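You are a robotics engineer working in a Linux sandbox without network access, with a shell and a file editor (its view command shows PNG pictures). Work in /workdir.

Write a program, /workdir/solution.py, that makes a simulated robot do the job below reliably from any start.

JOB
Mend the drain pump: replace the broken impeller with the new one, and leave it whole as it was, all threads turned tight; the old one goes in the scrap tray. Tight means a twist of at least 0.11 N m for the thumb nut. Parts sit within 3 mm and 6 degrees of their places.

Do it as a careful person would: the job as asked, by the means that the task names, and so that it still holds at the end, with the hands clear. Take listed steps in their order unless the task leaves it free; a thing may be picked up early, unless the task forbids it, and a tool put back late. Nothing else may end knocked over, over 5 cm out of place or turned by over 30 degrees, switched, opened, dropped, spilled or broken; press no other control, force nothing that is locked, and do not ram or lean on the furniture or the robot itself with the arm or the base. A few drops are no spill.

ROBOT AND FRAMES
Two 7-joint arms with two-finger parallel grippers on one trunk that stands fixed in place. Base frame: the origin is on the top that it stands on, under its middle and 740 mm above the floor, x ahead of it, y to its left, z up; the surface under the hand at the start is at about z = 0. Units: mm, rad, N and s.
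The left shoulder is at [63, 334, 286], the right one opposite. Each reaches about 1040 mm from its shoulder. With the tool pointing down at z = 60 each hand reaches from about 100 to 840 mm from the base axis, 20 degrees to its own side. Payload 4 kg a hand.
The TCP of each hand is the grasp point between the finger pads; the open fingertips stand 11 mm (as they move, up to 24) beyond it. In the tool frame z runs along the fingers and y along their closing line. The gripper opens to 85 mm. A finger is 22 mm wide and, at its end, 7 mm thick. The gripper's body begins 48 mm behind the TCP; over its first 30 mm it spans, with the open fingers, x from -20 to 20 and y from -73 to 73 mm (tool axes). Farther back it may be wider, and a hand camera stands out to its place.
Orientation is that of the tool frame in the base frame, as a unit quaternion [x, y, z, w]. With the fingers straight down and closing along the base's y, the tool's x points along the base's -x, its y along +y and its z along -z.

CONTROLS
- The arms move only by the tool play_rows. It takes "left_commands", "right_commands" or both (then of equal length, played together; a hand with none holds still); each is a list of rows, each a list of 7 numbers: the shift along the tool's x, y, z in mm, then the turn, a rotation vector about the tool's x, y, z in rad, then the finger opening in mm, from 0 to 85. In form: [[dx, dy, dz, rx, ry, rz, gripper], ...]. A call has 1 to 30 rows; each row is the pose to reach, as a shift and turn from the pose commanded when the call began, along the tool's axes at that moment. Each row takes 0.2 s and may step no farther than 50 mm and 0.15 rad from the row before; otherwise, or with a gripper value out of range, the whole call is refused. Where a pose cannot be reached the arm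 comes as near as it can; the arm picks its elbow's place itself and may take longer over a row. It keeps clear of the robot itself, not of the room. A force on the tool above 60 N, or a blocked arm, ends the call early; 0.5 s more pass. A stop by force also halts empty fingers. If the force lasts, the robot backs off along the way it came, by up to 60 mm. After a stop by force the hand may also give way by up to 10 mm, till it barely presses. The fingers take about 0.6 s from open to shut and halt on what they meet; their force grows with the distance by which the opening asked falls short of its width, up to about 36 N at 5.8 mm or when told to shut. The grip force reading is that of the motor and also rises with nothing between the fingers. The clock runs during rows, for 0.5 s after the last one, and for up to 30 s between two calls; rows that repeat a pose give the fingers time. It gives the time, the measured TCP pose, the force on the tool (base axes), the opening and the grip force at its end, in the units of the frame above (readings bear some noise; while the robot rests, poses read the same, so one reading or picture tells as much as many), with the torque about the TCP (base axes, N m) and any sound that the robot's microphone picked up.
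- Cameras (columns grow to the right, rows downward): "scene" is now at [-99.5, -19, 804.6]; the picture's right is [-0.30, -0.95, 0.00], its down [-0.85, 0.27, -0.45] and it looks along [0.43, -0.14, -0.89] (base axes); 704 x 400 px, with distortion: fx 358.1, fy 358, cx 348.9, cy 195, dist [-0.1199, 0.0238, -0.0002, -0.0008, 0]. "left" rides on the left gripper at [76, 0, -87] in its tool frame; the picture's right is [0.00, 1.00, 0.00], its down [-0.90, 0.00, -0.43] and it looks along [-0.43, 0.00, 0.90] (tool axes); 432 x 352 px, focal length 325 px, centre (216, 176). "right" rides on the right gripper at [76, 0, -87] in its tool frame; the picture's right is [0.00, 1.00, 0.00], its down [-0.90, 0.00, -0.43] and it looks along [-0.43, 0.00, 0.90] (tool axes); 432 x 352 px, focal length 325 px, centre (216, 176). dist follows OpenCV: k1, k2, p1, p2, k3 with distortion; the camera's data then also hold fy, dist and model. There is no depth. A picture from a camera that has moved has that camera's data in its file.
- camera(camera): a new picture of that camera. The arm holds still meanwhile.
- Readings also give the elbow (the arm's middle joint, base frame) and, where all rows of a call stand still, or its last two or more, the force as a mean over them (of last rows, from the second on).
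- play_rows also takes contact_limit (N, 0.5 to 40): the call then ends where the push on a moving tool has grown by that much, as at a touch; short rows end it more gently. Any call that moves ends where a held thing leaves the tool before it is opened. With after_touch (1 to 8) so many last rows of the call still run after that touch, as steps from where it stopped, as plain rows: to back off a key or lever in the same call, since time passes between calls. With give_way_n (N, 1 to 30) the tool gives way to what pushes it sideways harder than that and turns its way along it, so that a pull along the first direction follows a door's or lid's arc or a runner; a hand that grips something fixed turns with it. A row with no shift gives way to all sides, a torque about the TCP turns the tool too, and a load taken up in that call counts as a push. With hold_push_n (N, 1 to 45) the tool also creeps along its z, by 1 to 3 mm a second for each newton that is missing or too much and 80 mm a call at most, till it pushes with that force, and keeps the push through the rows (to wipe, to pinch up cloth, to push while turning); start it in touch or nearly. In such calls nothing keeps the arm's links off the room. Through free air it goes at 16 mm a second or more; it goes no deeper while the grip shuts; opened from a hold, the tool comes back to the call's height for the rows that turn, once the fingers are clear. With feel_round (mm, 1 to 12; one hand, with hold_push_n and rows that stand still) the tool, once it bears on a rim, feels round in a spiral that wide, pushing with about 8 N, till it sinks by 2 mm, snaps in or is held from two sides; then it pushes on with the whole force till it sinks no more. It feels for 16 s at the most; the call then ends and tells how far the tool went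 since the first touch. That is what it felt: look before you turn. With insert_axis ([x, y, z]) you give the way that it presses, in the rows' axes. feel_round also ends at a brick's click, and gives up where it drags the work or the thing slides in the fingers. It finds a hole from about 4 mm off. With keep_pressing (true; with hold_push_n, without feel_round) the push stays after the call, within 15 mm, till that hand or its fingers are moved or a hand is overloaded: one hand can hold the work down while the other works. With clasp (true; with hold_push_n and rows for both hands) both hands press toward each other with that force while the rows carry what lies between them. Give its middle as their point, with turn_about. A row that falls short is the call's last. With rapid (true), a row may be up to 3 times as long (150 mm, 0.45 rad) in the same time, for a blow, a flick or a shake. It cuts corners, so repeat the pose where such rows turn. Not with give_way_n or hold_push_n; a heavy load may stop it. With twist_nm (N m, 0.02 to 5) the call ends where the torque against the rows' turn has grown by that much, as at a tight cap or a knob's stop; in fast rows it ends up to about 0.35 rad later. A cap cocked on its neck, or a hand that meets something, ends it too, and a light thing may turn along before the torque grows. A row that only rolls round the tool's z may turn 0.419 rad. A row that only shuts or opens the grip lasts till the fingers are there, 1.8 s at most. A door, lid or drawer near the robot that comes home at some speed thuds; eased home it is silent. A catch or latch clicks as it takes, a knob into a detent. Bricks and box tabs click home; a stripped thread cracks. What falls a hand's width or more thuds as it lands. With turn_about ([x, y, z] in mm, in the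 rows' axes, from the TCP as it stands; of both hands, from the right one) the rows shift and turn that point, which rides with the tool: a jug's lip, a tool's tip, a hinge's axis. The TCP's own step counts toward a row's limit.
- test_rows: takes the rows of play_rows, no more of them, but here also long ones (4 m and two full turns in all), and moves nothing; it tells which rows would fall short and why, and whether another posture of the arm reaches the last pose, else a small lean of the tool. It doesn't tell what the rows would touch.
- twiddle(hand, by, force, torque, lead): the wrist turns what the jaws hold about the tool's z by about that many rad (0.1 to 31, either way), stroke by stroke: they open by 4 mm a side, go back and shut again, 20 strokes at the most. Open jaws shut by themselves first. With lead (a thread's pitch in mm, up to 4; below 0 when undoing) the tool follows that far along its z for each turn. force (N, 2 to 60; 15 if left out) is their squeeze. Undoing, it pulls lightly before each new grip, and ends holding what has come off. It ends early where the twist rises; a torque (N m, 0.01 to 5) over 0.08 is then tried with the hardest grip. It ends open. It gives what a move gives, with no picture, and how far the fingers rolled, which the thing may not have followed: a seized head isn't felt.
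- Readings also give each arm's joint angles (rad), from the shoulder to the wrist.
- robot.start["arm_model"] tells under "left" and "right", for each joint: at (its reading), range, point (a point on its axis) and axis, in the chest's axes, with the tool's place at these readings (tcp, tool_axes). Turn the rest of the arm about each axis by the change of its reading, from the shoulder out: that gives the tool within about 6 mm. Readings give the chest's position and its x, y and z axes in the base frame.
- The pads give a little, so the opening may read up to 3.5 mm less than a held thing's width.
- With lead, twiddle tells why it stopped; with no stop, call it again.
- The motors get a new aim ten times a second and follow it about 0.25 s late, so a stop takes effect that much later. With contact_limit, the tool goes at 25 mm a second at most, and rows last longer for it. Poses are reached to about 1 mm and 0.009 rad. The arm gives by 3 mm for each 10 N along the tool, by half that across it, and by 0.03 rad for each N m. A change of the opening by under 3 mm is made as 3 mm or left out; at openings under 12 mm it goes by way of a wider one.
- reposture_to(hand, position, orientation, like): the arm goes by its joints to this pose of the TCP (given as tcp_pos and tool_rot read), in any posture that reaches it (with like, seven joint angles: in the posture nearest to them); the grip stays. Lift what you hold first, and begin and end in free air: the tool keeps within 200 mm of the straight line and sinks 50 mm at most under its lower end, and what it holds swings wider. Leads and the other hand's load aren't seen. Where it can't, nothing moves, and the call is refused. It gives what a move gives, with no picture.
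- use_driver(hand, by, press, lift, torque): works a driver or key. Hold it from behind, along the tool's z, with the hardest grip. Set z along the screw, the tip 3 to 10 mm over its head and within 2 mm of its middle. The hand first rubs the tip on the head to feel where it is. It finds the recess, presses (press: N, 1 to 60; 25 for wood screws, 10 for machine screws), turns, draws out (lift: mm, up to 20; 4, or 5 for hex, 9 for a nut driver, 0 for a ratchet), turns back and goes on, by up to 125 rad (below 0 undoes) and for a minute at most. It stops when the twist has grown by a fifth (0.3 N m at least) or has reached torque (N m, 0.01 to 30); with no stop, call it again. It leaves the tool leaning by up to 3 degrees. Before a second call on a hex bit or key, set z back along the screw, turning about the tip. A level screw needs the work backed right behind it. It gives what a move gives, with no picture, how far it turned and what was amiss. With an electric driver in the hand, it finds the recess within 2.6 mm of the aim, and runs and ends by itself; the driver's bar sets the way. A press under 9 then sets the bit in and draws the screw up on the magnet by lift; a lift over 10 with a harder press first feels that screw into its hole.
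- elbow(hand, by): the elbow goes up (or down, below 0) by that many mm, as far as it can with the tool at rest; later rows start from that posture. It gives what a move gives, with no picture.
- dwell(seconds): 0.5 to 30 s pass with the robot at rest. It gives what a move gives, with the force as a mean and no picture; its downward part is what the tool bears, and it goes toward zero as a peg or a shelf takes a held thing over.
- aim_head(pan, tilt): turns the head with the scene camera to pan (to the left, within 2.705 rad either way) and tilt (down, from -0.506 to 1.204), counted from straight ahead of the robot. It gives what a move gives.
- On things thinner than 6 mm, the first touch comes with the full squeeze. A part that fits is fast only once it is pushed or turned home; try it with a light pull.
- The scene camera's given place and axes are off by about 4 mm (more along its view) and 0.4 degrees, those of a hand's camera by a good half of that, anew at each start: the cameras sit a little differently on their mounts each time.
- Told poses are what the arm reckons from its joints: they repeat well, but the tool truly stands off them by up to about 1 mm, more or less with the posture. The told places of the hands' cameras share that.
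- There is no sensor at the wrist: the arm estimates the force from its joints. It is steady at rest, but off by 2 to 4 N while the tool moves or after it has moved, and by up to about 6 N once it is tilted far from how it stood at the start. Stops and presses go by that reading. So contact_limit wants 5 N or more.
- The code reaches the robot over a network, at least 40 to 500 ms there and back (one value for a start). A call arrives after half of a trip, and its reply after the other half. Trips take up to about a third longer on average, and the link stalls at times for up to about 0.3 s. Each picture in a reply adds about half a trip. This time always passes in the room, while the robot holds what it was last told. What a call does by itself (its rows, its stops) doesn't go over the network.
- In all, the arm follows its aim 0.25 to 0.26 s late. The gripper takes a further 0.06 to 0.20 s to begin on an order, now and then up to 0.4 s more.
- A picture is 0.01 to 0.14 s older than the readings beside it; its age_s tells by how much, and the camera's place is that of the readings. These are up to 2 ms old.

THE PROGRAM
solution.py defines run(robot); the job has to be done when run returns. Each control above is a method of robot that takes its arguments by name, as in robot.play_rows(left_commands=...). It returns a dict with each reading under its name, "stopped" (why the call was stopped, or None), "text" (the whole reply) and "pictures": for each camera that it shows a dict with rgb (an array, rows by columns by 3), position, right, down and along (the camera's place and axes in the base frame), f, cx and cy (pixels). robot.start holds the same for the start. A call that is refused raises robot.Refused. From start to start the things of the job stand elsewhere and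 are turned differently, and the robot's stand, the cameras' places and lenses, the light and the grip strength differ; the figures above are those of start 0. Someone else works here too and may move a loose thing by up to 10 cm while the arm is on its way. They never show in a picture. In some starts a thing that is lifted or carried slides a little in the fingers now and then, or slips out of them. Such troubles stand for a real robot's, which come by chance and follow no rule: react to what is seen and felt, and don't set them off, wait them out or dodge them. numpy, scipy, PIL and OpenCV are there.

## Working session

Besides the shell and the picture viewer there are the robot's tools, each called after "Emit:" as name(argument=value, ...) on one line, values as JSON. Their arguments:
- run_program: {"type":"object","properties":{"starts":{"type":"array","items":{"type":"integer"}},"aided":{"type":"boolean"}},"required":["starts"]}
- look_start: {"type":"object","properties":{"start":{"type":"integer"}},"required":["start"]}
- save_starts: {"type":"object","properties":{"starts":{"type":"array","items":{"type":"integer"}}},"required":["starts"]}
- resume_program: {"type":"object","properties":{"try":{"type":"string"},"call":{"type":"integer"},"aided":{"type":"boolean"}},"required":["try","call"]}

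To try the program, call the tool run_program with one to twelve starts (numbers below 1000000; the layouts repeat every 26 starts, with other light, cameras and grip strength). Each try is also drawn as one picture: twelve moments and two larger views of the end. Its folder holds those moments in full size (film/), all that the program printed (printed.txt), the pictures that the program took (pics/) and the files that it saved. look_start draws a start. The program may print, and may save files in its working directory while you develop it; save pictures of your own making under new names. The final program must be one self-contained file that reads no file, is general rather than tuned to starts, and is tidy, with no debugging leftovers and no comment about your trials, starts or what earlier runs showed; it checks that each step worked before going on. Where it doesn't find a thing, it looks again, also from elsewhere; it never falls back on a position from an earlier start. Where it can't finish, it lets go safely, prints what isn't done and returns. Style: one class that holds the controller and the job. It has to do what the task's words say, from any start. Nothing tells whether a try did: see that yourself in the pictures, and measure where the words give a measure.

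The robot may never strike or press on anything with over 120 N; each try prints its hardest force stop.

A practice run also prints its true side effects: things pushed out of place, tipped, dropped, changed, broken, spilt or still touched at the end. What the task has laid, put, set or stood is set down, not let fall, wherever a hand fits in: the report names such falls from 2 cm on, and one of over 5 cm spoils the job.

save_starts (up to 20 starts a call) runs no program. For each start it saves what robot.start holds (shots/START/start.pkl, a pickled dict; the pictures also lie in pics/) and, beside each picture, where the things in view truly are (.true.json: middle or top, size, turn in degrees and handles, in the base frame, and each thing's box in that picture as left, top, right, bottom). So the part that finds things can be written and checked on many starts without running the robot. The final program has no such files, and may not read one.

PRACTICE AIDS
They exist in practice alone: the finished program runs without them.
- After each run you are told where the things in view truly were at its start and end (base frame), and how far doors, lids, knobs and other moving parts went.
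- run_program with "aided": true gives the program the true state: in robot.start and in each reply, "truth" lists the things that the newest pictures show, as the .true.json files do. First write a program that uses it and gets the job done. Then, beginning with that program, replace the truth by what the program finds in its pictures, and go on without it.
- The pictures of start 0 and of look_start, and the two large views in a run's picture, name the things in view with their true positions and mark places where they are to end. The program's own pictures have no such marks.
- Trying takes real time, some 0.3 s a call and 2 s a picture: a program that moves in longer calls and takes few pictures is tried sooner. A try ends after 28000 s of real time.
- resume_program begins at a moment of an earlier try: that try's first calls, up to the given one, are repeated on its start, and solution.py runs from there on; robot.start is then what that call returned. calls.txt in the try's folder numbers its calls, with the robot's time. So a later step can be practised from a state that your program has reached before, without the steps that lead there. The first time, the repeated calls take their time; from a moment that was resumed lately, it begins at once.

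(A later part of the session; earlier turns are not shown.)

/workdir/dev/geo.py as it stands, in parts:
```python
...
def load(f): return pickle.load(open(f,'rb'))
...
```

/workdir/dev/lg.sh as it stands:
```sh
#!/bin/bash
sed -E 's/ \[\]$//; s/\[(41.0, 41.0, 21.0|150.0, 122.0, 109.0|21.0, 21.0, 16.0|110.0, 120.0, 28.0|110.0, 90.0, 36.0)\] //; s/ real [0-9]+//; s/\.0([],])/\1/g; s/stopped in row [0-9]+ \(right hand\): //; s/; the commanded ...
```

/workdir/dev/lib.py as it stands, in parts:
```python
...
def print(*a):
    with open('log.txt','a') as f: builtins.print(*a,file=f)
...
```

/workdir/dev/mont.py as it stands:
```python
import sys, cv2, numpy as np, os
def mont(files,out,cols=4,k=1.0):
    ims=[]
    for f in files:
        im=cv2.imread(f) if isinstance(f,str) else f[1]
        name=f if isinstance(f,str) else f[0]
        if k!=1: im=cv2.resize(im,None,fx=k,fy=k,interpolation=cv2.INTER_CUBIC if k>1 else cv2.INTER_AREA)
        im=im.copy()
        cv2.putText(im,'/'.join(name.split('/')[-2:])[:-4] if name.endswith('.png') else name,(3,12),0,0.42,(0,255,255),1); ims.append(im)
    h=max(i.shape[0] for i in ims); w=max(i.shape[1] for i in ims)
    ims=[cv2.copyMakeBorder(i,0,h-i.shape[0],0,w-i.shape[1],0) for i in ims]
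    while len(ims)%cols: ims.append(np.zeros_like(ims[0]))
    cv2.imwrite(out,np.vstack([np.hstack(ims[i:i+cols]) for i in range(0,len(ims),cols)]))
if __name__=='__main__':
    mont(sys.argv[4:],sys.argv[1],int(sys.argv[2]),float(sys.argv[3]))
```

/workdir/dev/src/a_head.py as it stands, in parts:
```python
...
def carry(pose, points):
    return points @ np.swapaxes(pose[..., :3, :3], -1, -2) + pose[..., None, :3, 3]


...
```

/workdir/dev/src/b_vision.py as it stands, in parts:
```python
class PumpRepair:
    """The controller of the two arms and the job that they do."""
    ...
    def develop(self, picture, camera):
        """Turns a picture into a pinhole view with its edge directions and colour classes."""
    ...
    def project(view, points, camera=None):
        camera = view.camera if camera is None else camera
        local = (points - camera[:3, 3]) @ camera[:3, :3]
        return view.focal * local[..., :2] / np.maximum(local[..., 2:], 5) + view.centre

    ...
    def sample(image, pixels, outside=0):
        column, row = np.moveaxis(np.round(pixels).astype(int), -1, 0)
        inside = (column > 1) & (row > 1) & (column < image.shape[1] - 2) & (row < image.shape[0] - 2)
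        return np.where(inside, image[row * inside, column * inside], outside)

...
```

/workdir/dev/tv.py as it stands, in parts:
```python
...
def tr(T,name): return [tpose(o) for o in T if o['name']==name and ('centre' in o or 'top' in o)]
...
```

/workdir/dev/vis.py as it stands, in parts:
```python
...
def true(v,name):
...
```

```bash
cd /workdir; dev/lg.sh runs/017_start7/log.txt | head -70; ls runs/017_start7 runs/010_start7 | head -120 | tr '\n' ' '
```

```text
at vanes t 487.7 p [165.4  -4.6  88.3] d [-0.6 -0.6  0.3] yaw -179.2 F [0, -0.7, 0.1] M [0, -0.02, 0.06] w 54.4 0.1 q7 -1.522 
   T broken impeller [166, -4, 74] -89.0 0 [64, 85]
old_grip t 489.1 p [165.4  -4.   88.9] d [-0.6  0.   0.9] yaw -179.1 F [-1.9, 2, 0.5] M [-0.07, -0.02, -0.05] w 40.0 30.3 q7 -1.525 
pull t 492.6 p [165.8  -3.8  91. ] d [-0.2  0.2  0. ] yaw 146.5 F [0.5, -0.8, -1.2] M [0.15, 0.09, 0.25] w 40.0 30.6 q7 -1.983 
   T broken impeller [166, -5, 77] -123.0 0 [66, 87]
   T pump motor [166, -4, 55] -89.0 0 [0, 109]
pull t 494.9 p [165.7  -4.2  94.5] d [-0.3 -0.2  0.5] yaw -144.5 F [2.6, -1.9, 0] M [0.38, 0.39, 0.03] w 40.0 31.0 q7 -1.077 
   T broken impeller [166, -4, 80] -54.0 0 [69, 91]
   T pump motor [166, -4, 55] -89.0 0 [0, 109]
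pull t 497.3 p [165.5  -3.7  96.7] d [-0.5  0.3 -0.3] yaw 146.5 F [-0.7, -0.5, -1.3] M [0.02, -0.26, 0.02] w 40.0 31.0 q7 -2.007 
   T broken impeller [166, -5, 82] -123.0 0 [72, 93]
   T pump motor [166, -4, 55] -89.0 0 [0, 109]
pull t 499.7 p [165.5  -4.3 100.4] d [-0.5 -0.3  0.4] yaw -144.5 F [-0.4, 0.6, -1.4] M [-0.1, 0.05, -0.04] w 40.0 31.2 q7 -1.054 
   T broken impeller [166, -5, 86] -54.0 0 [75, 96]
   T pump motor [166, -4, 55] -89.0 0 [0, 109]
pull t 502.0 p [165.7  -3.8 103.5] d [-0.3  0.2  0.5] yaw 146.6 F [0.2, -0.4, -1.2] M [-0.05, 0.01, 0.04] w 40.0 30.6 q7 -1.991 
   T broken impeller [166, -5, 89] -123.0 0 [78, 100]
   T pump motor [166, -4, 55] -89.0 0 [0, 109]
pull t 504.4 p [165.8  -4.4 106.3] d [-0.2 -0.4  0.3] yaw -144.6 F [1, -1.9, -0.3] M [0.21, 0.14, 0.18] w 40.0 31.5 q7 -1.052 
   T broken impeller [166, -5, 92] -54.0 0 [81, 102]
   T pump motor [166, -4, 55] -89.0 0 [0, 109]
   T broken impeller [166, -4, 146] -54.0 0 [136, 157]
old_held t 506.0 p [165.2  -4.6 160.8] d [-0.8 -0.6  0.8] yaw -144.7 F [0.3, 1.3, 1.3] M [-0.22, -0.08, 0.1] w 40.0 30.5 q7 -0.944 
   T pump motor [166, -4, 55] -89.0 0 [0, 109]
   T pump motor [166, -4, 55] -89.0 0 [0, 109]
   T pump motor [166, -4, 55] -89.0 0 [0, 109]
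   T broken impeller [166, -5, 98] -88.0 0 [87, 108]
new_over t 520.2 p [165.2  -4.5 112.3] d [-0.8 -0.5  0.3] yaw -178.9 F [-0.1, -1.5, 2] M [0.1, -0.13, 0.08] w 40.0 30.9 q7 -1.522 
   T broken impeller [165, -4, 98] -88.0 0 [87, 109]
new_over2 t 521.6 p [164.5  -3.4 112.6] d [-0.7  0.1  0.6] yaw -178.9 F [0.3, -0.9, 2.1] M [0.08, -0.07, 0.19] w 40.0 30.7 q7 -1.524 
new touch t 524.9 p [165.3  -4.2  88.7] d [0. 0. 0.] yaw -178.9 F [1.1, 0.2, 2.9] M [-0.02, 0.08, 0.29] w 40.0 30.7 q7 -1.559 the force on the tool changed by as much as was asked
   T broken impeller [166, -4, 74] -88.0 0 [63, 85]
new_touch t 524.9 p [165.3  -4.2  88.7] d [0. 0. 0.] yaw -178.9 F [1.1, 0.2, 2.9] M [-0.02, 0.08, 0.29] w 40.0 30.7 q7 -1.559 the force on the tool changed by as much as was asked
new pressed 8 t 527.3 p [165.3  -4.2  88.7] d [0. 0. 0.] yaw -178.9 F [0.4, -1.1, 7.5] M [-0.02, 0.07, 0.28] w 40.0 30.8 q7 -1.559 
   T broken impeller [166, -4, 74] -88.0 0 [63, 85]
new_pressed8 t 527.3 p [165.3  -4.2  88.7] d [0. 0. 0.] yaw -178.9 F [0.4, -1.1, 7.5] M [-0.02, 0.07, 0.28] w 40.0 30.8 q7 -1.559 
new pressed 15 t 529.6 p [165.3  -4.2  88.7] d [0. 0. 0.] yaw -178.9 F [0, -2.9, 15.2] M [-0.05, 0.11, 0.28] w 40.0 30.5 q7 -1.56 
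   T broken impeller [166, -4, 74] -88.0 0 [64, 85]
new_pressed15 t 529.6 p [165.3  -4.2  88.7] d [0. 0. 0.] yaw -178.9 F [0, -2.9, 15.2] M [-0.05, 0.11, 0.28] w 40.0 30.5 q7 -1.56 
   T pump motor [166, -4, 55] -89.0 0 [0, 109]
   T broken impeller [166, -4, 74] -88.0 0 [64, 85]
lag t 537.5 p [ 369.3 -278.9  185.6] d [-0.7  1.1 -4.4] yaw 179.9 F [0.7, -1.7, 0.7] M [0.19, 0, 0.11] w 66.0 0.0 q7 -0.195 
settled t 539.4 p [ 368.6 -280.6  185.3] d [-1.4 -0.6 -4.7] yaw 179.9 F [0.5, -1.1, 0.3] M [0.01, 0.07, 0.04] w 66.0 0.1 q7 -0.188 
lag t 542.4 p [ 422.1 -224.    86. ] d [-0.9  0.  -5. ] yaw 175.9 F [1.2, -0.8, 2] M [0.19, 0.13, 0.19] w 66.0 0.2 q7 -0.408 
settled t 543.6 p [ 421.8 -224.5   86.3] d [-1.2 -0.5 -4.7] yaw 175.9 F [1.3, -0.9, 1.7] M [0.22, 0.13, 0.17] w 66.0 0.0 q7 -0.405 
at pump chamber t 546.5 p [ 422.2 -224.5   44.6] d [0. 0. 0.] yaw 175.9 F [0.5, -1.7, 2.7] M [0.2, 0.02, 0.15] w 66.4 1.0 q7 -0.408 the force on the tool changed by as much as was asked
at pump chamber t 555.0 p [ 432.4 -214.8   40.5] d [-0.6 -0.8 -0.5] yaw 175.1 F [0.7, -0.7, 0.8] M [0.06, -0.01, 0.11] w 66.0 0.0 q7 -0.443 
   T pump chamber [167, -3, 125] -89.0 0 [111, 139]
ch_over t 563.9 p [165.5  -2.9 151.8] d [-0.5  1.1 -1.2] yaw -179.1 F [0.7, -0.9, 0.2] M [0.2, 0.17, 0.01] w 54.0 31.1 q7 -1.368 
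   T pump chamber [166, -4, 125] -89.0 0 [111, 139]
ch_over2 t 565.2 p [164.7  -3.6 151.6] d [ 0.2  0.3 -1.4] yaw -179.1 F [0.4, -0.2, 0.2] M [0.14, 0.02, 0.01] w 54.0 30.6 q7 -1.37 
ch touch t 570.2 p [164.4  -3.2 102.6] d [0. 0. 0.] yaw -179.1 F [1.4, -2.5, 2.7] M [0.39, 0.06, 0.22] w 54.0 31.0 q7 -1.421 the force on the tool changed by as much as was asked
   T pump chamber [166, -4, 76] -89.0 0 [62, 90]
ch_touch t 570.2 p [164.4  -3.2 102.6] d [0. 0. 0.] yaw -179.1 F [1.4, -2.5, 2.7] M [0.39, 0.06, 0.22] w 54.0 31.0 q7 -1.421 the force on the tool changed by as much as was asked
ch feel t 586.4 p [160.2 -11.6  98.6] d [0. 0. 0.] yaw -179.9 F [3.8, -3.4, 10.4] M [0.39, -0.08, 0.02] w 54.0 30.5 q7 -1.445  ['the right tool went since the first touch: [-4.3, -8.3, -3.9]']
   T pump chamber [162, -12, 76] -90.0 0 [62, 90]
ch_feel t 586.4 p [160.2 -11.6  98.6] d [0. 0. 0.] yaw -179.9 F [3.8, -3.4, 10.4] M [0.39, -0.08, 0.02] w 54.0 30.5 q7 -1.445  ['the right tool went since the first touch: [-4.3, -8.3, -3.9]']
ch touch t 587.7 p [160.2 -11.6  98.6] d [0.  0.  1.6] yaw -179.9 F [3.6, -3.7, 13.5] M [0.27, -0.09, 0] w 54.0 30.4 q7 -1.443 
   T pump chamber [162, -12, 76] -90.0 0 [62, 90]
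ch_touch2 t 587.7 p [160.2 -11.6  98.6] d [0.  0.  1.6] yaw -179.9 F [3.6, -3.7, 13.5] M [0.27, -0.09, 0] w 54.0 30.4 q7 -1.443 
   T pump motor [163, -12, 55] -90.0 0 [0, 109]
   T pump chamber [162, -12, 76] -90.0 0 [62, 90]
lag t 594.6 p [ 289.7 -149.6  186.1] d [-0.3  0.4 -3.9] yaw -179.4 F [-0.5, -0.1, -0.3] M [-0.05, -0.06, 0.17] w 44.0 0.1 q7 -0.674 
settled t 595.8 p [ 289.4 -149.1  186.2] d [-0.6  0.9 -3.8] yaw -179.4 F [0.3, -0.5, -0.2] M [0, -0.02, 0.3] w 44.0 0.1 q7 -0.674 
lag t 598.5 p [ 288.1 -151.4   87.1] d [-1.6 -0.4 -3.9] yaw -179.5 F [-0.4, 0.7, 0.9] M [0.03, 0.01, 0.08] w 44.0 0.1 q7 -0.717 
settled t 599.6 p [ 288.1 -151.2   87.1] d [-1.6 -0.2 -3.9] yaw -179.5 F [-0.3, 0.8, 0.9] M [0.02, 0.03, 0.07] w 44.0 0.0 q7 -0.717 
at inlet cover t 602.5 p [ 288.1 -151.2   36.9] d [-1.6 -0.2 -4.1] yaw -179.5 F [0.8, -1.5, -0.6] M [0.22, 0.09, 0.15] w 44.0 0.0 q7 -0.737 
lag t 608.8 p [160.5 -12.7 164.6] d [-2.5 -0.7 -5.4] yaw -179.4 F [-0.7, -1.5, 1.4] M [0.06, -0.25, 0.17] w 30.0 31.2 q7 -1.342 
settled t 610.1 p [161.1 -12.7 165.7] d [-1.9 -0.7 -4.3] yaw -179.4 F [-1.1, -0.9, 1.1] M [0.1, -0.23, 0.16] w 30.0 30.8 q7 -1.337 
   T inlet cover [178, -13, 132] -90.0 0 [114, 150]
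runs/010_start7: before0.pkl before0.png before1.pkl before1.png before2.pkl before2.png calls.txt ch_grip.pkl ch_grip.png ch_held.pkl ch_held.png ch_held2.pkl ch_held2.png ch_laid.pkl ch_laid.png ch_pre.pkl ch_pre.png cover_grip.pkl cover_grip.png cover_held.pkl cover_held.png cover_held2.pkl cover_held2.png cover_laid.pkl cover_laid.png cover_pre.pkl cover_pre.png film film.png held0.pkl held0.png held0b.pkl held0b.png held1.pkl held1.png held1b.pkl held1b.png held2.pkl held2.png held2b.pkl held2b.png laid0.pkl laid0.png laid1.pkl laid1.png laid2.pkl laid2.png log.txt nocover0.pkl nocover0.png nocover1.pkl nocover1.png nocover2.pkl nocover2.png nonuts0.pkl nonuts0.png nonuts1.pkl nonuts1.png nonuts2.pkl nonuts2.png old_grip.pkl old_grip.png open0.pkl open0.png open1.pkl open1.png open2.pkl open2.png open3.pkl open3.png pics printed.txt pull0.pkl pull0.png pull1.pkl pull1.png solution.py  runs/017_start7: at_inlet.pkl at_inlet.png at_pump .pkl at_pump .png at_thumb.pkl at_thumb.png bare0.pkl bare0.png bare1.pkl bare1.png bare2.pkl bare2.png calls.txt ch_feel.pkl ch_feel.png ch_on.pkl ch_on.png ch_over.pkl ch_over.png ch_over2.pkl ch_over2.png ch_touch.pkl ch_touch.png ch_touch2.pkl ch_touch2.png cv_feel.pkl cv_feel.png cv_on.pkl cv_on.png cv_over.pkl cv_over.png cv_over2.pkl cv_over2.png cv_touch.pkl cv_touch.png cv_touch2.pkl cv_touch2.png done0.pkl done0.png done1.pkl 
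```

```bash
cd /workdir/dev; cat > t2.py <<'E'
from tv import *
D=[]
for s in range(26):
    st=pickle.load(open(f'/workdir/shots/{s}/start.pkl','rb')); T=json.load(open(f'/workdir/shots/{s}/pics/000_scene.true.json'))['things']
    Q=tr(T,'leaflet')
    if not Q: continue
    j=PumpRepair(Record(start=st)); v=j.develop(st['pictures']['scene'],'scene'); D.append((s,j,v,Q[0]))
def border(x0,z0,x1,z1,m):
    L=np.hypot(x1-x0,z1-z0); d=np.array([x1-x0,0,z1-z0])/L
    flat=[(side*(210+m),up) for side in(-1,1) for up in np.linspace(0,L,12)[1:-1]]+[(y,up) for y in np.linspace(-190,190,14) for up in(-m,L+m)]
    return np.array([np.array([x0,y,z0])+up*d for y,up in flat])
res=[]
for x0 in range(-110,-70,4):
  for x1 in range(0,110,5):
    for z1 in (255,260,265,270):
        sc=np.mean([(j.sample(v.colours['pale'],j.project(v,carry(P,border(x0,2,x1,z1,-5))))&~j.sample(v.colours['pale'],j.project(v,carry(P,border(x0,2,x1,z1,5)))).astype(bool)).mean() for s,j,v,P in D[::2]])
        res.append((sc,x0,x1,z1))
res.sort(reverse=True); print(res[:8])
_,x0,x1,z1=res[0]
ims=[]
for s,j,v,P in D:
    if s in(1,5,19,22):
        im=v.image[...,::-1].clip(0,255).astype(np.uint8).copy()
        for c in (np.array([[x0,210,2],[x0,-210,2],[x1,-210,z1],[x1,210,z1]],float),np.array([[-96,210,0],[-96,-210,0],[96,-210,0],[96,210,0]],float)):
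            cv2.polylines(im,[j.project(v,carry(P,c)).round().astype(np.int32)],True,(255,0,255))
        ims.append((str(s),im))
mont(ims,'m0.png',2,1.3)
E
python t2.py
```

```text
[(np.float64(0.6996527777777778), -98, 50, 270), (np.float64(0.6527777777777778), -98, 55, 270), (np.float64(0.640625), -98, 55, 265), (np.float64(0.6284722222222222), -98, 60, 260), (np.float64(0.623263888888889), -98, 65, 255), (np.float64(0.6180555555555556), -94, 50, 270), (np.float64(0.6180555555555556), -102, 50, 270), (np.float64(0.6059027777777778), -98, 50, 265)]
```

View /workdir/dev/m0.png

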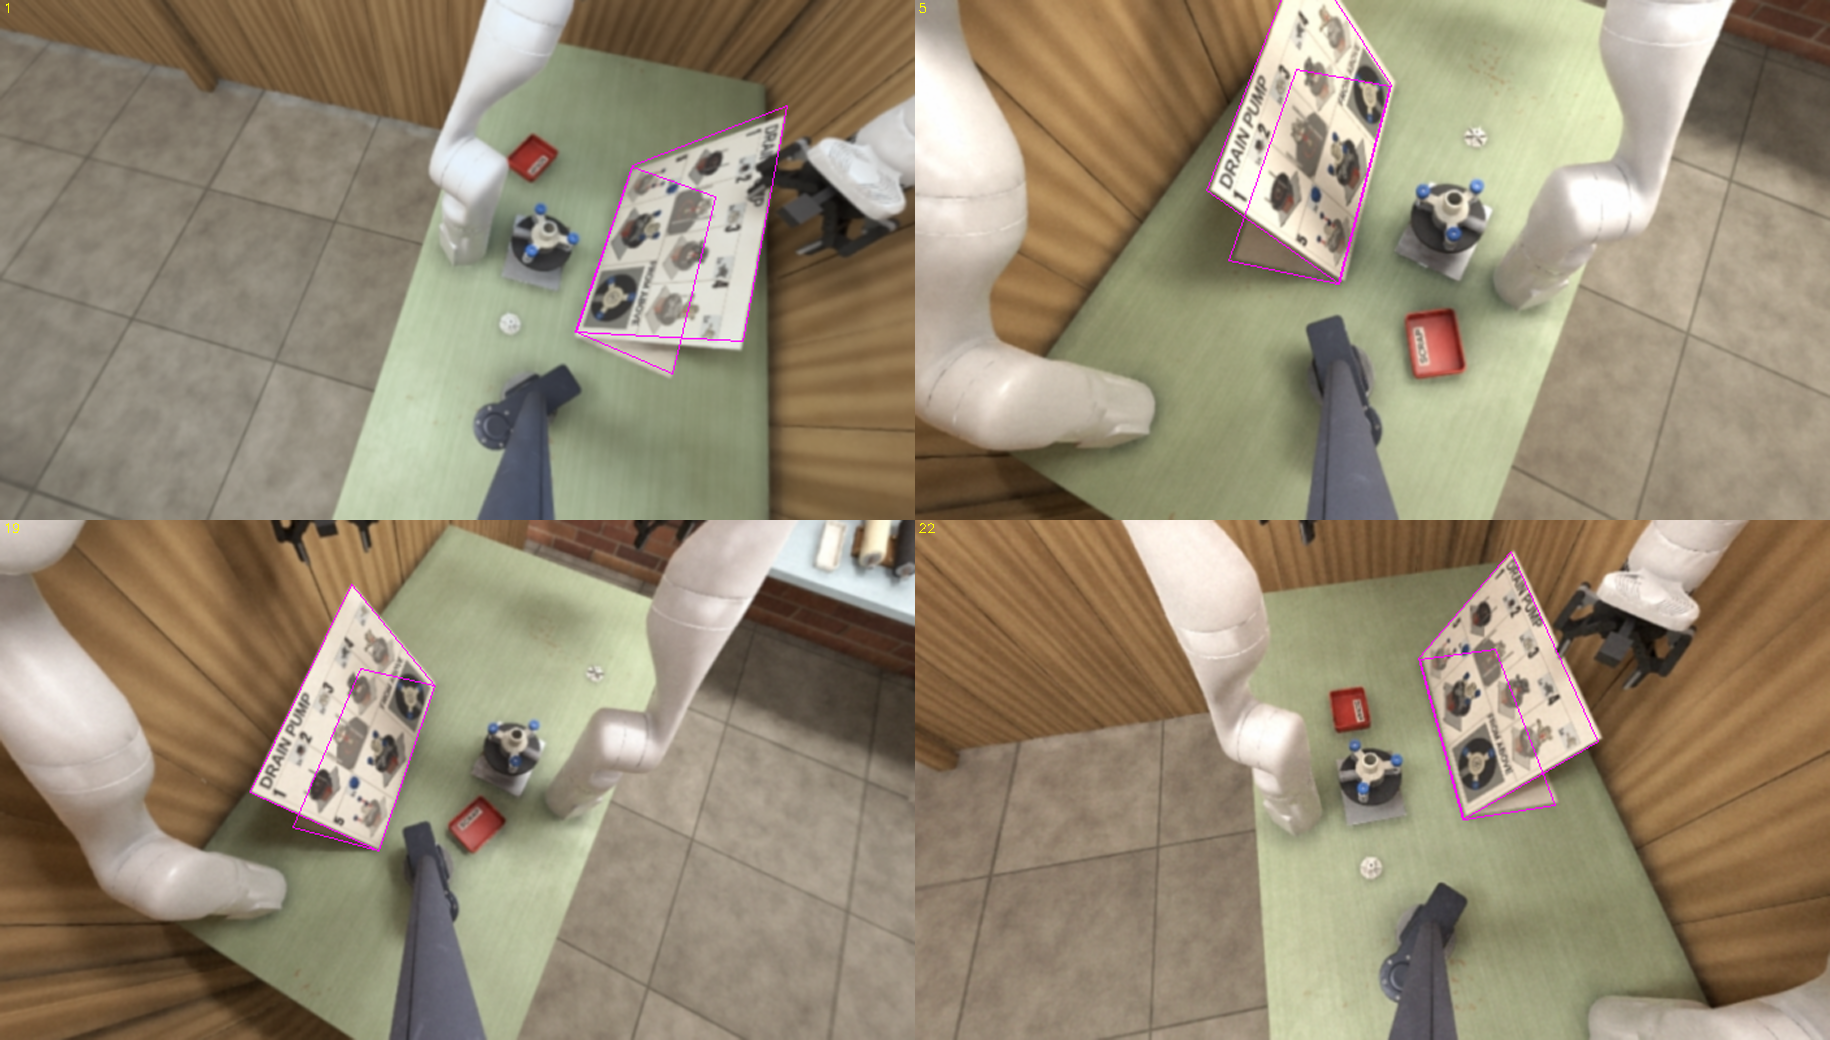

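```bash
cd /workdir; dev/lg.sh runs/017_start7/log.txt | sed -n 70,140p | grep -v "^lag\|^settled" | cut -c1-260 | awk '!/T thumb nut/ || !seen[$0]++' | awk '!/T pump motor/ || !seen[$0]++'; grep -h -m2 "fall short" runs/00[89]*/printed.txt runs/00[89]*/log.txt runs/01*/log.txt 2>/dev/null | cut -c1-600 | head -5
```

```text
   T inlet cover [178, -13, 132] -90.0 0 [114, 150]
cv_over t 611.8 p [161.  -12.3 151.6] d [-2.  -0.3 -3.4] yaw -179.5 F [1.4, -0.6, 0.2] M [-0.05, 0.14, 0.33] w 30.0 30.7 q7 -1.349 
   T inlet cover [175, -13, 132] -90.0 0 [113, 150]
cv_over2 t 614.5 p [158.2 -12.2 151.1] d [-2.1 -0.9 -3.9] yaw -179.5 F [1.5, -0.3, 0.3] M [-0.06, 0.27, 0.09] w 30.0 30.9 q7 -1.358 
cv touch t 617.5 p [159.5 -11.6 132.7] d [0. 0. 0.] yaw -179.5 F [1.4, 0.6, -0.5] M [0.07, 0.09, -0.05] w 30.0 30.6 q7 -1.375 the force on the tool changed by as much as was asked
   T inlet cover [176, -12, 114] -90.0 0 [95, 132]
cv_touch t 617.5 p [159.5 -11.6 132.7] d [0. 0. 0.] yaw -179.5 F [1.4, 0.6, -0.5] M [0.07, 0.09, -0.05] w 30.0 30.6 q7 -1.375 the force on the tool changed by as much as was asked
cv feel t 635.9 p [158.6 -12.1 125.9] d [0. 0. 0.] yaw 179.0 F [-3.5, 0.3, 10.1] M [0.08, -0.14, 0.25] w 30.0 30.9 q7 -1.4  ['the right tool went since the first touch: [-1.1, -0.8, -1.6]']
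   T inlet cover [176, -13, 108] -92.0 0 [90, 126]
cv_feel t 635.9 p [158.6 -12.1 125.9] d [0. 0. 0.] yaw 179.0 F [-3.5, 0.3, 10.1] M [0.08, -0.14, 0.25] w 30.0 30.9 q7 -1.4  ['the right tool went since the first touch: [-1.1, -0.8, -1.6]']
cv touch t 637.3 p [158.7 -12.1 125.9] d [ 0.1  0.  -1.1] yaw 179.0 F [-0.7, 0.8, 7.9] M [-0.06, -0.1, 0.23] w 30.0 30.8 q7 -1.4 
   T inlet cover [176, -13, 108] -92.0 0 [90, 126]
cv_touch2 t 637.3 p [158.7 -12.1 125.9] d [ 0.1  0.  -1.1] yaw 179.0 F [-0.7, 0.8, 7.9] M [-0.06, -0.1, 0.23] w 30.0 30.8 q7 -1.4 
   T pump motor [161, -13, 55] -91.0 0 [0, 109]
   T inlet cover [176, -13, 108] -91.0 0 [90, 126]
at thumb nut t 655.2 p [300.  -40.4  24.4] d [ 0.  -1.4 -4.6] yaw -126.8 F [1.4, -1.8, 1.3] M [0.05, 0.15, 0.32] w 36.0 0.1 q7 -0.236 
   T thumb nut [212, -14, 122] -106.0 0 [114, 130]
   T thumb nut [301, 21, 8] -117.0 0 [0, 16]
   T thumb nut [299, 81, 8] -114.0 0 [0, 16]
nut0_over t 662.4 p [211.4 -14.9 138.6] d [ 0.41 -1.03 -4.4 ] yaw -107.0 F [1.7, -1, 0.6] M [0.06, 0.09, 0.15] w 21.2 31.2 q7 -0.082 
   T thumb nut [212, -15, 122] -106.0 0 [114, 130]
nut0_over2 t 665.0 p [211.  -16.1 138.6] d [ 0.61 -1.33 -4.4 ] yaw -107.1 F [1.4, -1.1, 0.5] M [0.22, 0.14, 0.22] w 21.2 30.7 q7 -0.08 
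nut0 touch t 667.5 p [210.6 -15.1 127. ] d [0. 0. 0.] yaw -107.1 F [1.6, -0.1, 1.4] M [0.19, 0.1, 0.21] w 21.2 31.1 q7 -0.099 the force on the tool changed by as much as was asked
   T thumb nut [211, -14, 110] -106.0 0 [102, 118]
nut0_touch t 667.5 p [210.6 -15.1 127. ] d [0. 0. 0.] yaw -107.1 F [1.6, -0.1, 1.4] M [0.19, 0.1, 0.21] w 21.2 31.1 q7 -0.099 the force on the tool changed by as much as was asked
twiddle on t 715.8 p [211.  -15.6 125. ] d [0. 0. 0.] yaw 104.7 F [1.1, -1.7, -1] M [0.14, 0.15, 0.07] w 32.0 0.1 q7 -2.215  ['fingers rolled: 12.008', 'strokes: 5']
   T thumb nut [212, -16, 108] -72.0 0 [100, 116]
   T pump motor [162, -14, 55] -93.0 0 [0, 109]
twiddle on t 773.7 p [212.3 -15.6 123.6] d [0. 0. 0.] yaw 136.9 F [-0.3, -0.9, -0.6] M [0.31, 0, 0.06] w 31.6 0.0 q7 -1.662  ['fingers rolled: 12.008', 'strokes: 5']
   T thumb nut [212, -16, 106] -34.0 0 [98, 114]
twiddle on t 831.8 p [212.3 -15.4 122.2] d [0. 0. 0.] yaw 168.6 F [1.3, -1.3, -0.2] M [0.14, 0.07, 0.16] w 31.6 0.0 q7 -1.159  ['fingers rolled: 12.008', 'strokes: 6']
   T thumb nut [212, -16, 104] 3.0 0 [96, 112]
   T pump motor [162, -13, 55] -93.0 0 [0, 109]
twiddle on t 889.5 p [212.4 -15.  120.1] d [0. 0. 0.] yaw -159.0 F [-1.1, -0.7, 0.7] M [0.04, -0.35, 0.08] w 31.6 0.2 q7 -0.698  ['fingers rolled: 12.008', 'strokes: 6']
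   T thumb nut [212, -15, 102] 35.0 0 [94, 110]
twiddle on t 938.2 p [213.8 -14.7 118.7] d [0. 0. 0.] yaw 98.2 F [1.7, 0.2, 0.6] M [0.09, -0.17, -0.11] w 31.2 0.1 q7 -2.164 the twist at the wrist rose to the torque asked for ['fingers rolled: 8.744', 'strokes: 5']
   T thumb nut [213, -15, 101] -122.0 0 [93, 109]
   T pump motor [163, -12, 55] -93.0 0 [0, 109]
```

```bash
cd /workdir; cat dev/e8.py | head -60; grep -n "148\|first(" dev/e9.py dev/e10.py | head; dev/lg.sh runs/010_start7/log.txt | grep -v "T thumb\|T pump\|T inlet" | sed -n 1,30p | cut -c1-220
```

```text
ALL=('thumb nut','pump motor','inlet cover','pump chamber','broken impeller','new impeller')
class Stop(Exception): pass
def run(robot):
    try: job(robot)
    except Stop as e: print('STOP',e)
def job(robot):
    b=B(robot); c=np.array(get(robot.start,'pump chamber')['centre'][:2])
    imp=np.array(get(robot.start,'new impeller')['centre'][:2]); tray=np.array(get(robot.start,'scrap tray')['centre'][:2])
    h,H=park(b,c); Y=-107; base=np.array([60,-330.])
    def ok(tag,tol=4.5,stop=False):
        b.show(h,tag)
        if (b.last['stopped'] and not stop) or np.linalg.norm(b.meas(h)[0]-b.cmd[h][0])>tol:
            tr(b.pic(h,'fail'),*ALL); b.move(h,g=min(85,b.last[h+'_gripper_width']+12)); raise Stop(tag)
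    def go(p=None,yaw=None,g=None):
        p0,R0=b.cmd[h]; p=p0 if p is None else np.array(p,float); g=b.grip[h] if g is None else g
        y0=np.arctan2(-R0[1,0],-R0[0,0]); a0=np.arctan2(*(p0[:2]-base)[::-1]); a1=np.arctan2(*(p[:2]-base)[::-1])
        ref=a0+np.pi+b.last[h+'_joint angles'][6]; y0+=2*np.pi*np.round((ref-y0)/2/np.pi)
        y1=y0 if yaw is None else a1+(np.radians(yaw)-a1)%(2*np.pi)
        n=int(max(1,np.ceil(np.linalg.norm(p-p0)/40),np.ceil(abs(y1-y0)/0.14)))
        b.play(h,[(p0+(p-p0)*k/n,down(y0+(y1-y0)*k/n),g) for k in range(1,n+1)]); 
        if b.last['stopped'] or np.linalg.norm(b.meas(h)[0]-p)>4.5: ok('go')
    def pump(tag):
        rep=b.pic(h,tag); m=get(rep,'pump motor'); tr(rep,'pump motor')
        return np.array(m['centre'][:2]),m['yaw']+90,rep
    def held(tag,name):
        rep=b.pic(h,tag); tr(rep,name); b.show(h,tag)
        if b.last[h+'_gripper_width']<5: raise Stop('lost '+tag)
        o=get(rep,name,b.meas(h)[0][:2]); return np.array(o['centre'][:2])-b.meas(h)[0][:2],o
    b.z(h,330); go([*c,330],-60); go([*c,190],Y); ok('over')
    spots=[(300,-40),(300,20),(300,80)]; local=[(50,0),(-21,45),(-21,-45)]
    def stud(i,tag):
        c,a,rep=pump(tag); a=np.radians(a)
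        return c+np.array([[np.cos(a),-np.sin(a)],[np.sin(a),np.cos(a)]])@local[i]
    for i in range(3):
        n=stud(i,f'before{i}')
        go([*n,165],Y,g=31); b.z(h,124,step=10,contact_limit=10); ok('at nut')
        span=4.7; b.roll(h,span/2)
        for k in range(8):
            b.move(h,g=0); b.roll(h,-span,dz=span/2/np.pi); ok(f'stroke {k}')
            if k==7: break
            b.move(h,g=28); b.roll(h,span)
        b.move(h,g=28); b.roll(h,span/2)
        b.take(robot.twiddle(hand=h,by=-8.0,force=30,lead=-1.0)); b.cmd[h]=b.meas(h); b.grip[h]=0; b.show(h,'twiddle')
        if 'come off' not in str(b.last['stopped']): raise Stop('not off')
        b.z(h,b.cmd[h][0][2]+12,step=4,contact_limit=7); ok('lifted')
        b.z(h,170); held(f'held{i}','thumb nut')
        go(yaw=Y); go([*spots[i],170],Y-20); b.z(h,42); held(f'held{i}b','thumb nut'); b.z(h,20,step=3,contact_limit=5); ok('down',stop=True)
        b.move(h,g=36); b.z(h,80); b.pic(h,f'laid{i}'); b.z(h,190); go([*c,190],Y,g=85)
    for i,y in enumerate((-70,70,0)):
        go(yaw=Y+y); c,a,_=pump(f'nonuts{i}')
    go([*c,170],a+180,g=44); b.z(h,130,step=10); ok('at cover'); b.pic(h,'cover_pre'); b.move(h,g=0); ok('cover grip'); b.pic(h,'cover_grip')
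    b.z(h,155,step=4,contact_limit=8); ok('cover lift'); held('cover_held','inlet cover')
    b.z(h,175); go([290,-150,175],180); b.z(h,55); held('cover_held2','inlet cover'); b.z(h,30,step=3,contact_limit=5); ok('cover down',stop=True)
    zc=b.cmd[h][0][2]
    b.move(h,g=60); b.z(h,110); tr(b.pic(h,'cover_laid'),'inlet cover'); b.z(h,190)
    for i,y in enumerate((-70,0,70)):
        go([*c,170],Y+y,g=85); c,a,_=pump(f'nocover{i}')
    go([*c,150],a+180,g=66); b.z(h,100,step=5,contact_limit=8); ok('at chamber'); b.pic(h,'ch_pre'); b.move(h,g=0); ok('chamber grip'); b.pic(h,'ch_grip')
    b.z(h,152,step=4,contact_limit=8); ok('chamber lift'); held('ch_held','pump chamber')
    b.z(h,175); go([370,-280,175],180); b.z(h,55); held('ch_held2','pump chamber'); b.z(h,25,step=3,contact_limit=5); ok('chamber down',stop=True)
dev/e9.py:4:    def first(t):
dev/e9.py:16:            t=robot.test_rows(right_commands=rowsfor(b,h,P))['text']; k=first(t)
dev/e9.py:29:        t=robot.test_rows(right_commands=rowsfor(b,h,PW),left_commands=rowsfor(b,H,PH))['text']; k=first(t)
dev/e10.py:11:    def first(t):
dev/e10.py:45:        t=robot.test_rows(right_commands=rowsfor(b,h,PW))['text']; k=first(t)
over t 14.3 p [160.8  -0.1 189.7] d [ 0.8 -0.1 -0.3] yaw -107.2 F [0.4, -0.1, 0.1] M [-0.04, 0.11, 0.27] w 85.2 0.2 q7 0.059 
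at nut t 18.8 p [210.   -1.  124.5] d [ 0.  -1.   0.5] yaw -106.9 F [0.1, -0.3, -0.1] M [0.01, -0.06, 0.22] w 31.2 0.1 q7 0.262 
stroke 0 t 27.1 p [211.5  -0.6 124.9] d [ 1.5  -0.6   0.15] yaw 27.5 F [1.9, -3.1, -3.6] M [0.02, 0.01, 0.12] w 21.2 30.3 q7 1.4 
stroke 1 t 38.1 p [211.9  -1.1 125.7] d [ 1.9 -1.1  0.2] yaw 27.7 F [4.4, -1.5, -0.3] M [-0.12, 0.18, 0.24] w 21.2 30.7 q7 1.403 
stroke 2 t 49.6 p [211.9   0.3 127.1] d [1.9  0.3  0.86] yaw 28.0 F [2.4, -2.3, -0.7] M [0.37, 0.06, 0.19] w 21.2 30.9 q7 1.454 
stroke 3 t 60.4 p [211.8  -0.7 127.4] d [ 1.8  -0.7   0.41] yaw 27.7 F [3.3, -0.4, -2] M [0, -0.11, -0.01] w 21.2 30.9 q7 1.403 
stroke 4 t 71.3 p [212.8   0.  128.6] d [2.8  0.   0.86] yaw 27.7 F [1, -2, -1.5] M [-0.05, -0.17, 0.08] w 21.2 31.1 q7 1.45 
stroke 5 t 82.5 p [212.3  -1.5 128.7] d [ 2.3  -1.5   0.21] yaw 27.7 F [6, -1.4, -0.9] M [-0.05, 0.2, 0.1] w 20.8 30.7 q7 1.398 
stroke 6 t 93.7 p [212.7   0.2 129.4] d [2.7  0.2  0.16] yaw 27.8 F [2.9, -0.7, -2.3] M [-0.09, -0.14, 0.11] w 20.8 30.5 q7 1.461 
stroke 7 t 105.8 p [212.1  -1.  130.1] d [ 2.1  -1.    0.12] yaw 27.7 F [3.8, -3.4, -1] M [0.23, 0.06, 0.01] w 20.4 30.5 q7 1.398 
twiddle t 120.4 p [212.   -0.2 135.2] d [0. 0. 0.] yaw 113.0 F [-1.4, -1, -2] M [0.09, -0.24, 0] w 21.2 31.1 q7 3.004 it has come off its thread and is still held ['fingers rolled: -3.84', 'strokes: 2']
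lifted t 121.7 p [211.9  -0.4 147.5] d [-0.1 -0.2  0.3] yaw 113.0 F [-0.6, -1.1, -1.7] M [0.17, 0.02, 0.14] w 21.2 31.0 q7 2.962 
held0 t 122.9 p [211.9  -0.5 170.9] d [-0.1 -0.3  0.9] yaw 113.0 F [0.1, -0.9, -0.2] M [0.08, 0.06, 0.12] w 21.2 30.5 q7 2.955 
held0b t 133.4 p [299.5 -39.   42.2] d [-0.5  1.   0.2] yaw -126.8 F [1.2, -0.4, -0.8] M [0.06, 0.19, -0.07] w 21.2 30.2 q7 -0.367 
down t 136.1 p [300.2 -38.8  28.3] d [0. 0. 0.] yaw -126.9 F [0.4, -0.4, 0.4] M [0, 0.11, 0.08] w 21.2 31.0 q7 -0.382 the force on the tool changed by as much as was asked
at nut t 147.5 p [141.9  42.5 123.1] d [-0.1 -1.5 -0.9] yaw -107.0 F [-0.5, -0.3, 1.4] M [-0.12, 0.04, 0.19] w 30.8 0.1 q7 -0.452 
stroke 0 t 155.6 p [141.3  42.  123.7] d [-0.7  -2.   -1.05] yaw 28.0 F [-2.1, -2.5, -0.4] M [0.15, 0, 0.08] w 21.2 31.2 q7 1.264 
stroke 1 t 166.7 p [141.7  42.8 124.5] d [-0.3 -1.2 -1. ] yaw 27.8 F [-0.9, -1.5, 1.3] M [0.05, 0.02, 0.07] w 21.2 30.8 q7 1.264 
stroke 2 t 177.9 p [142.6  42.9 125.1] d [ 0.6  -1.1  -1.14] yaw 28.1 F [-1.1, 1.2, -2.4] M [-0.05, 0.1, 0.24] w 21.2 30.4 q7 1.225 
stroke 3 t 189.3 p [141.6  42.6 126.3] d [-0.4  -1.4  -0.69] yaw 27.8 F [0.7, -0.4, -0.7] M [0.17, 0.19, 0.12] w 21.2 30.8 q7 1.267 
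stroke 4 t 200.4 p [142.   42.8 126.5] d [ 0.   -1.2  -1.24] yaw 27.8 F [0.8, 2.1, -0.5] M [-0.22, 0.01, 0.17] w 21.2 30.7 q7 1.264 
stroke 5 t 212.0 p [142.1  43.  127.4] d [ 0.1  -1.   -1.09] yaw 27.7 F [-0.4, -1.7, 0.5] M [0.06, 0.28, -0.07] w 21.2 30.5 q7 1.262 
stroke 6 t 222.7 p [141.6  42.7 128.4] d [-0.4  -1.3  -0.84] yaw 27.7 F [-2.2, -0.1, -0.6] M [-0.15, -0.22, 0.2] w 21.2 31.0 q7 1.211 
stroke 7 t 234.0 p [142.   42.5 128.1] d [ 0.   -1.5  -1.88] yaw 27.7 F [0.2, 1, -1.7] M [-0.28, 0.12, -0.15] w 21.2 31.1 q7 1.213 
twiddle t 248.4 p [142.1  44.8 134.9] d [0. 0. 0.] yaw 122.9 F [-0.6, -1.5, 0.1] M [0.2, -0.05, 0.08] w 20.8 30.8 q7 3.004 it has come off its thread and is still held ['fingers rolled: -4.014', 'strokes: 2']
lifted t 249.8 p [142.7  44.  147.7] d [ 0.6 -0.8  0.8] yaw 122.9 F [-0.2, 0.4, -0.2] M [-0.12, 0.01, -0.07] w 20.8 30.4 q7 2.983 
held1 t 250.8 p [142.3  44.6 170.9] d [ 0.2 -0.2  0.9] yaw 122.9 F [-0.6, -0.2, 0.3] M [-0.15, 0.01, -0.01] w 20.8 30.7 q7 2.974 
held1b t 260.9 p [299.7  20.3  41.1] d [-0.3  0.3 -0.9] yaw -126.8 F [-0.1, -1.7, 0] M [0.13, 0.1, 0.23] w 20.8 30.6 q7 -0.319 
down t 263.6 p [300.   20.5  27.1] d [0. 0. 0.] yaw -126.8 F [-1.1, -0.6, 0.7] M [0, 0.05, 0.21] w 20.8 30.8 q7 -0.328 the force on the tool changed by as much as was asked
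at nut t 275.4 p [144.7 -46.7 124.3] d [0.7 0.3 0.3] yaw -107.1 F [0.3, -0.9, 2.2] M [0.09, 0.04, 0.11] w 30.8 0.1 q7 -0.265 
```

```bash
cd /workdir; ls runs/010_start7/pics | head; ls runs/010_start7/pics | wc -l; head -30 runs/010_start7/calls.txt | cut -c1-200; grep -rh "would fall short" runs/*/log.txt runs/*/printed.txt | cut -c1-500 | head -5; python dev/mont.py dev/m0.png 3 1.4 runs/010_start7/open0.png runs/010_start7/open2.png runs/017_start7/new_over.png runs/017_start7/ch_over.png runs/017_start7/cv_over.png runs/017_start7/nut0_over.png; python - <<'E'
import pickle,numpy as np
np.set_printoptions(suppress=True,precision=2,linewidth=200)
for s in (0,1,2,3,7,8,11,13,20):
    d=pickle.load(open(f'/workdir/shots/{s}/start.pkl','rb'))
    print(s,*[(np.array(d[h+'_tcp_pos']).round(),np.array(d[h+'_joint angles'])) for h in('left','right')],d['head pan, tilt'])
E
```

```text
000_left.json
000_left.png
000_right.json
000_right.png
000_scene.json
000_scene.png
010_right.json
010_right.png
066_right.json
066_right.png
76
1 1.8 s reposture_to
2 3.5 s reposture_to
3 6.2 s reposture_to
4 8.8 s reposture_to
5 10.0 s play_rows
6 12.4 s play_rows
7 14.3 s play_rows
8 14.6 s camera
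9 16.4 s play_rows
10 18.8 s play_rows
11 21.5 s play_rows
12 22.8 s play_rows
13 27.1 s play_rows
14 28.4 s play_rows
15 32.6 s play_rows
16 34.0 s play_rows
17 38.1 s play_rows
18 40.1 s play_rows
19 44.2 s play_rows
20 45.4 s play_rows
21 49.6 s play_rows
22 50.8 s play_rows
23 54.9 s play_rows
24 56.1 s play_rows
25 60.4 s play_rows
26 61.7 s play_rows
27 66.0 s play_rows
28 67.2 s play_rows
29 71.3 s play_rows
30 72.7 s play_rows
{'stopped': None, 'text': "left hand would fall short: row 18, 19, 20 (row 18: the arm would meet the robot's body; short by 0.0 mm and 0.192 rad; another posture of the arm reaches the last pose)", 'left hand would fall short': "row 18, 19, 20 (row 18: the arm would meet the robot's body; short by 0.0 mm and 0.192 rad; another posture of the arm reaches the last pose)", 'pictures': {}}
{'stopped': None, 'text': "left hand would fall short: row 17, 18, 19, 20 (row 17: the arm would meet the robot's body; short by 0.0 mm and 0.105 rad; another posture of the arm reaches the last pose)", 'left hand would fall short': "row 17, 18, 19, 20 (row 17: the arm would meet the robot's body; short by 0.0 mm and 0.105 rad; another posture of the arm reaches the last pose)", 'pictures': {}}
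{'stopped': None, 'text': 'left hand would fall short: row 2, 3, 4, 5, 6, 7, 8, 9, 10, 11, 12, 13, 14, 15, 16, 17 (row 2: the arm would meet the other arm; short by 0.0 mm and 0.052 rad; another posture of the arm reaches the last pose)', 'left hand would fall short': 'row 2, 3, 4, 5, 6, 7, 8, 9, 10, 11, 12, 13, 14, 15, 16, 17 (row 2: the arm would meet the other arm; short by 0.0 mm and 0.052 rad; another posture of the arm reaches the last pose)', 'pictures': {}}
{'stopped': None, 'text': "left hand would fall short: row 16, 17, 18, 19, 20 (row 16: the arm would meet the robot's body; short by 0.0 mm and 0.087 rad; no clear posture reaches the last pose from here; it does with the tool turned by [-0.262, 0.052, 0.0] rad about the base axes)", 'left hand would fall short': "row 16, 17, 18, 19, 20 (row 16: the arm would meet the robot's body; short by 0.0 mm and 0.087 rad; no clear posture reaches the last pose from here; it does with the tool turned by [-
{'stopped': None, 'text': "left hand would fall short: row 18, 19, 20 (row 18: the arm would meet the robot's body; short by 0.0 mm and 0.192 rad; another posture of the arm reaches the last pose)", 'left hand would fall short': "row 18, 19, 20 (row 18: the arm would meet the robot's body; short by 0.0 mm and 0.192 rad; another posture of the arm reaches the last pose)", 'pictures': {}}
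0 (array([459., -22., 375.]), array([ 0.63,  0.56, -0.2 ,  0.88,  0.11,  1.71,  2.35])) (array([ 447., -543.,  349.]), array([-0.  ,  0.35,  0.75,  1.37, -0.24,  1.51, -2.4 ])) [-0.305, 1.103]
1 (array([454., 616., 276.]), array([-0.36,  0.46,  0.44,  1.39, -0.2 ,  1.33, -2.34])) (array([373.,  44., 320.]), array([ 0.88,  0.43,  0.02,  1.26, -0.01,  1.45,  2.28])) [1.056, 1.201]
2 (array([460.,  -7., 375.]), array([ 0.72,  0.52,  0.04,  0.94, -0.02,  1.68,  2.46])) (array([ 391., -491.,  344.]), array([ 0.09,  0.14,  0.64,  1.61, -0.09,  1.42, -2.58])) [-0.773, 1.201]
3 (array([543., -13., 286.]), array([ 0.53,  0.73, -0.22,  0.86,  0.15,  1.55,  2.45])) (array([ 385., -499.,  309.]), array([ 0.06,  0.16,  0.64,  1.7 , -0.1 ,  1.31, -2.54])) [0.14, 1.201]
7 (array([424., 463., 326.]), array([-0.03,  0.19,  0.4 ,  1.59, -0.07,  1.37, -2.71])) (array([376.,  13., 272.]), array([ 0.82,  0.4 , -0.01,  1.46,  0.  ,  1.27,  2.32])) [0.607, 1.201]
8 (array([419., 466., 369.]), array([ 0.2 ,  0.18,  0.71,  1.49, -0.12,  1.51, -2.64])) (array([376.,  12., 290.]), array([ 0.82,  0.39, -0.  ,  1.42,  0.  ,  1.33,  2.32])) [0.485, 1.154]
11 (array([393., 505., 361.]), array([-0.03,  0.15,  0.56,  1.53, -0.08,  1.48, -2.56])) (array([373.,  45., 334.]), array([ 0.87,  0.43,  0.01,  1.22, -0.  ,  1.49,  2.27])) [0.506, 1.084]
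13 (array([460.,  -2., 375.]), array([ 0.54,  0.54, -0.32,  0.94,  0.16,  1.68,  2.34])) (array([ 422., -518.,  304.]), array([-0.01,  0.27,  0.63,  1.59, -0.16,  1.33, -2.49])) [0.108, 1.147]
20 (array([461., 557., 327.]), array([-0.05,  0.41,  0.72,  1.36, -0.27,  1.47, -2.38])) (array([371.,  64., 267.]), array([ 0.91,  0.49,  0.01,  1.34, -0.01,  1.31,  2.25])) [0.105, 1.129]
```

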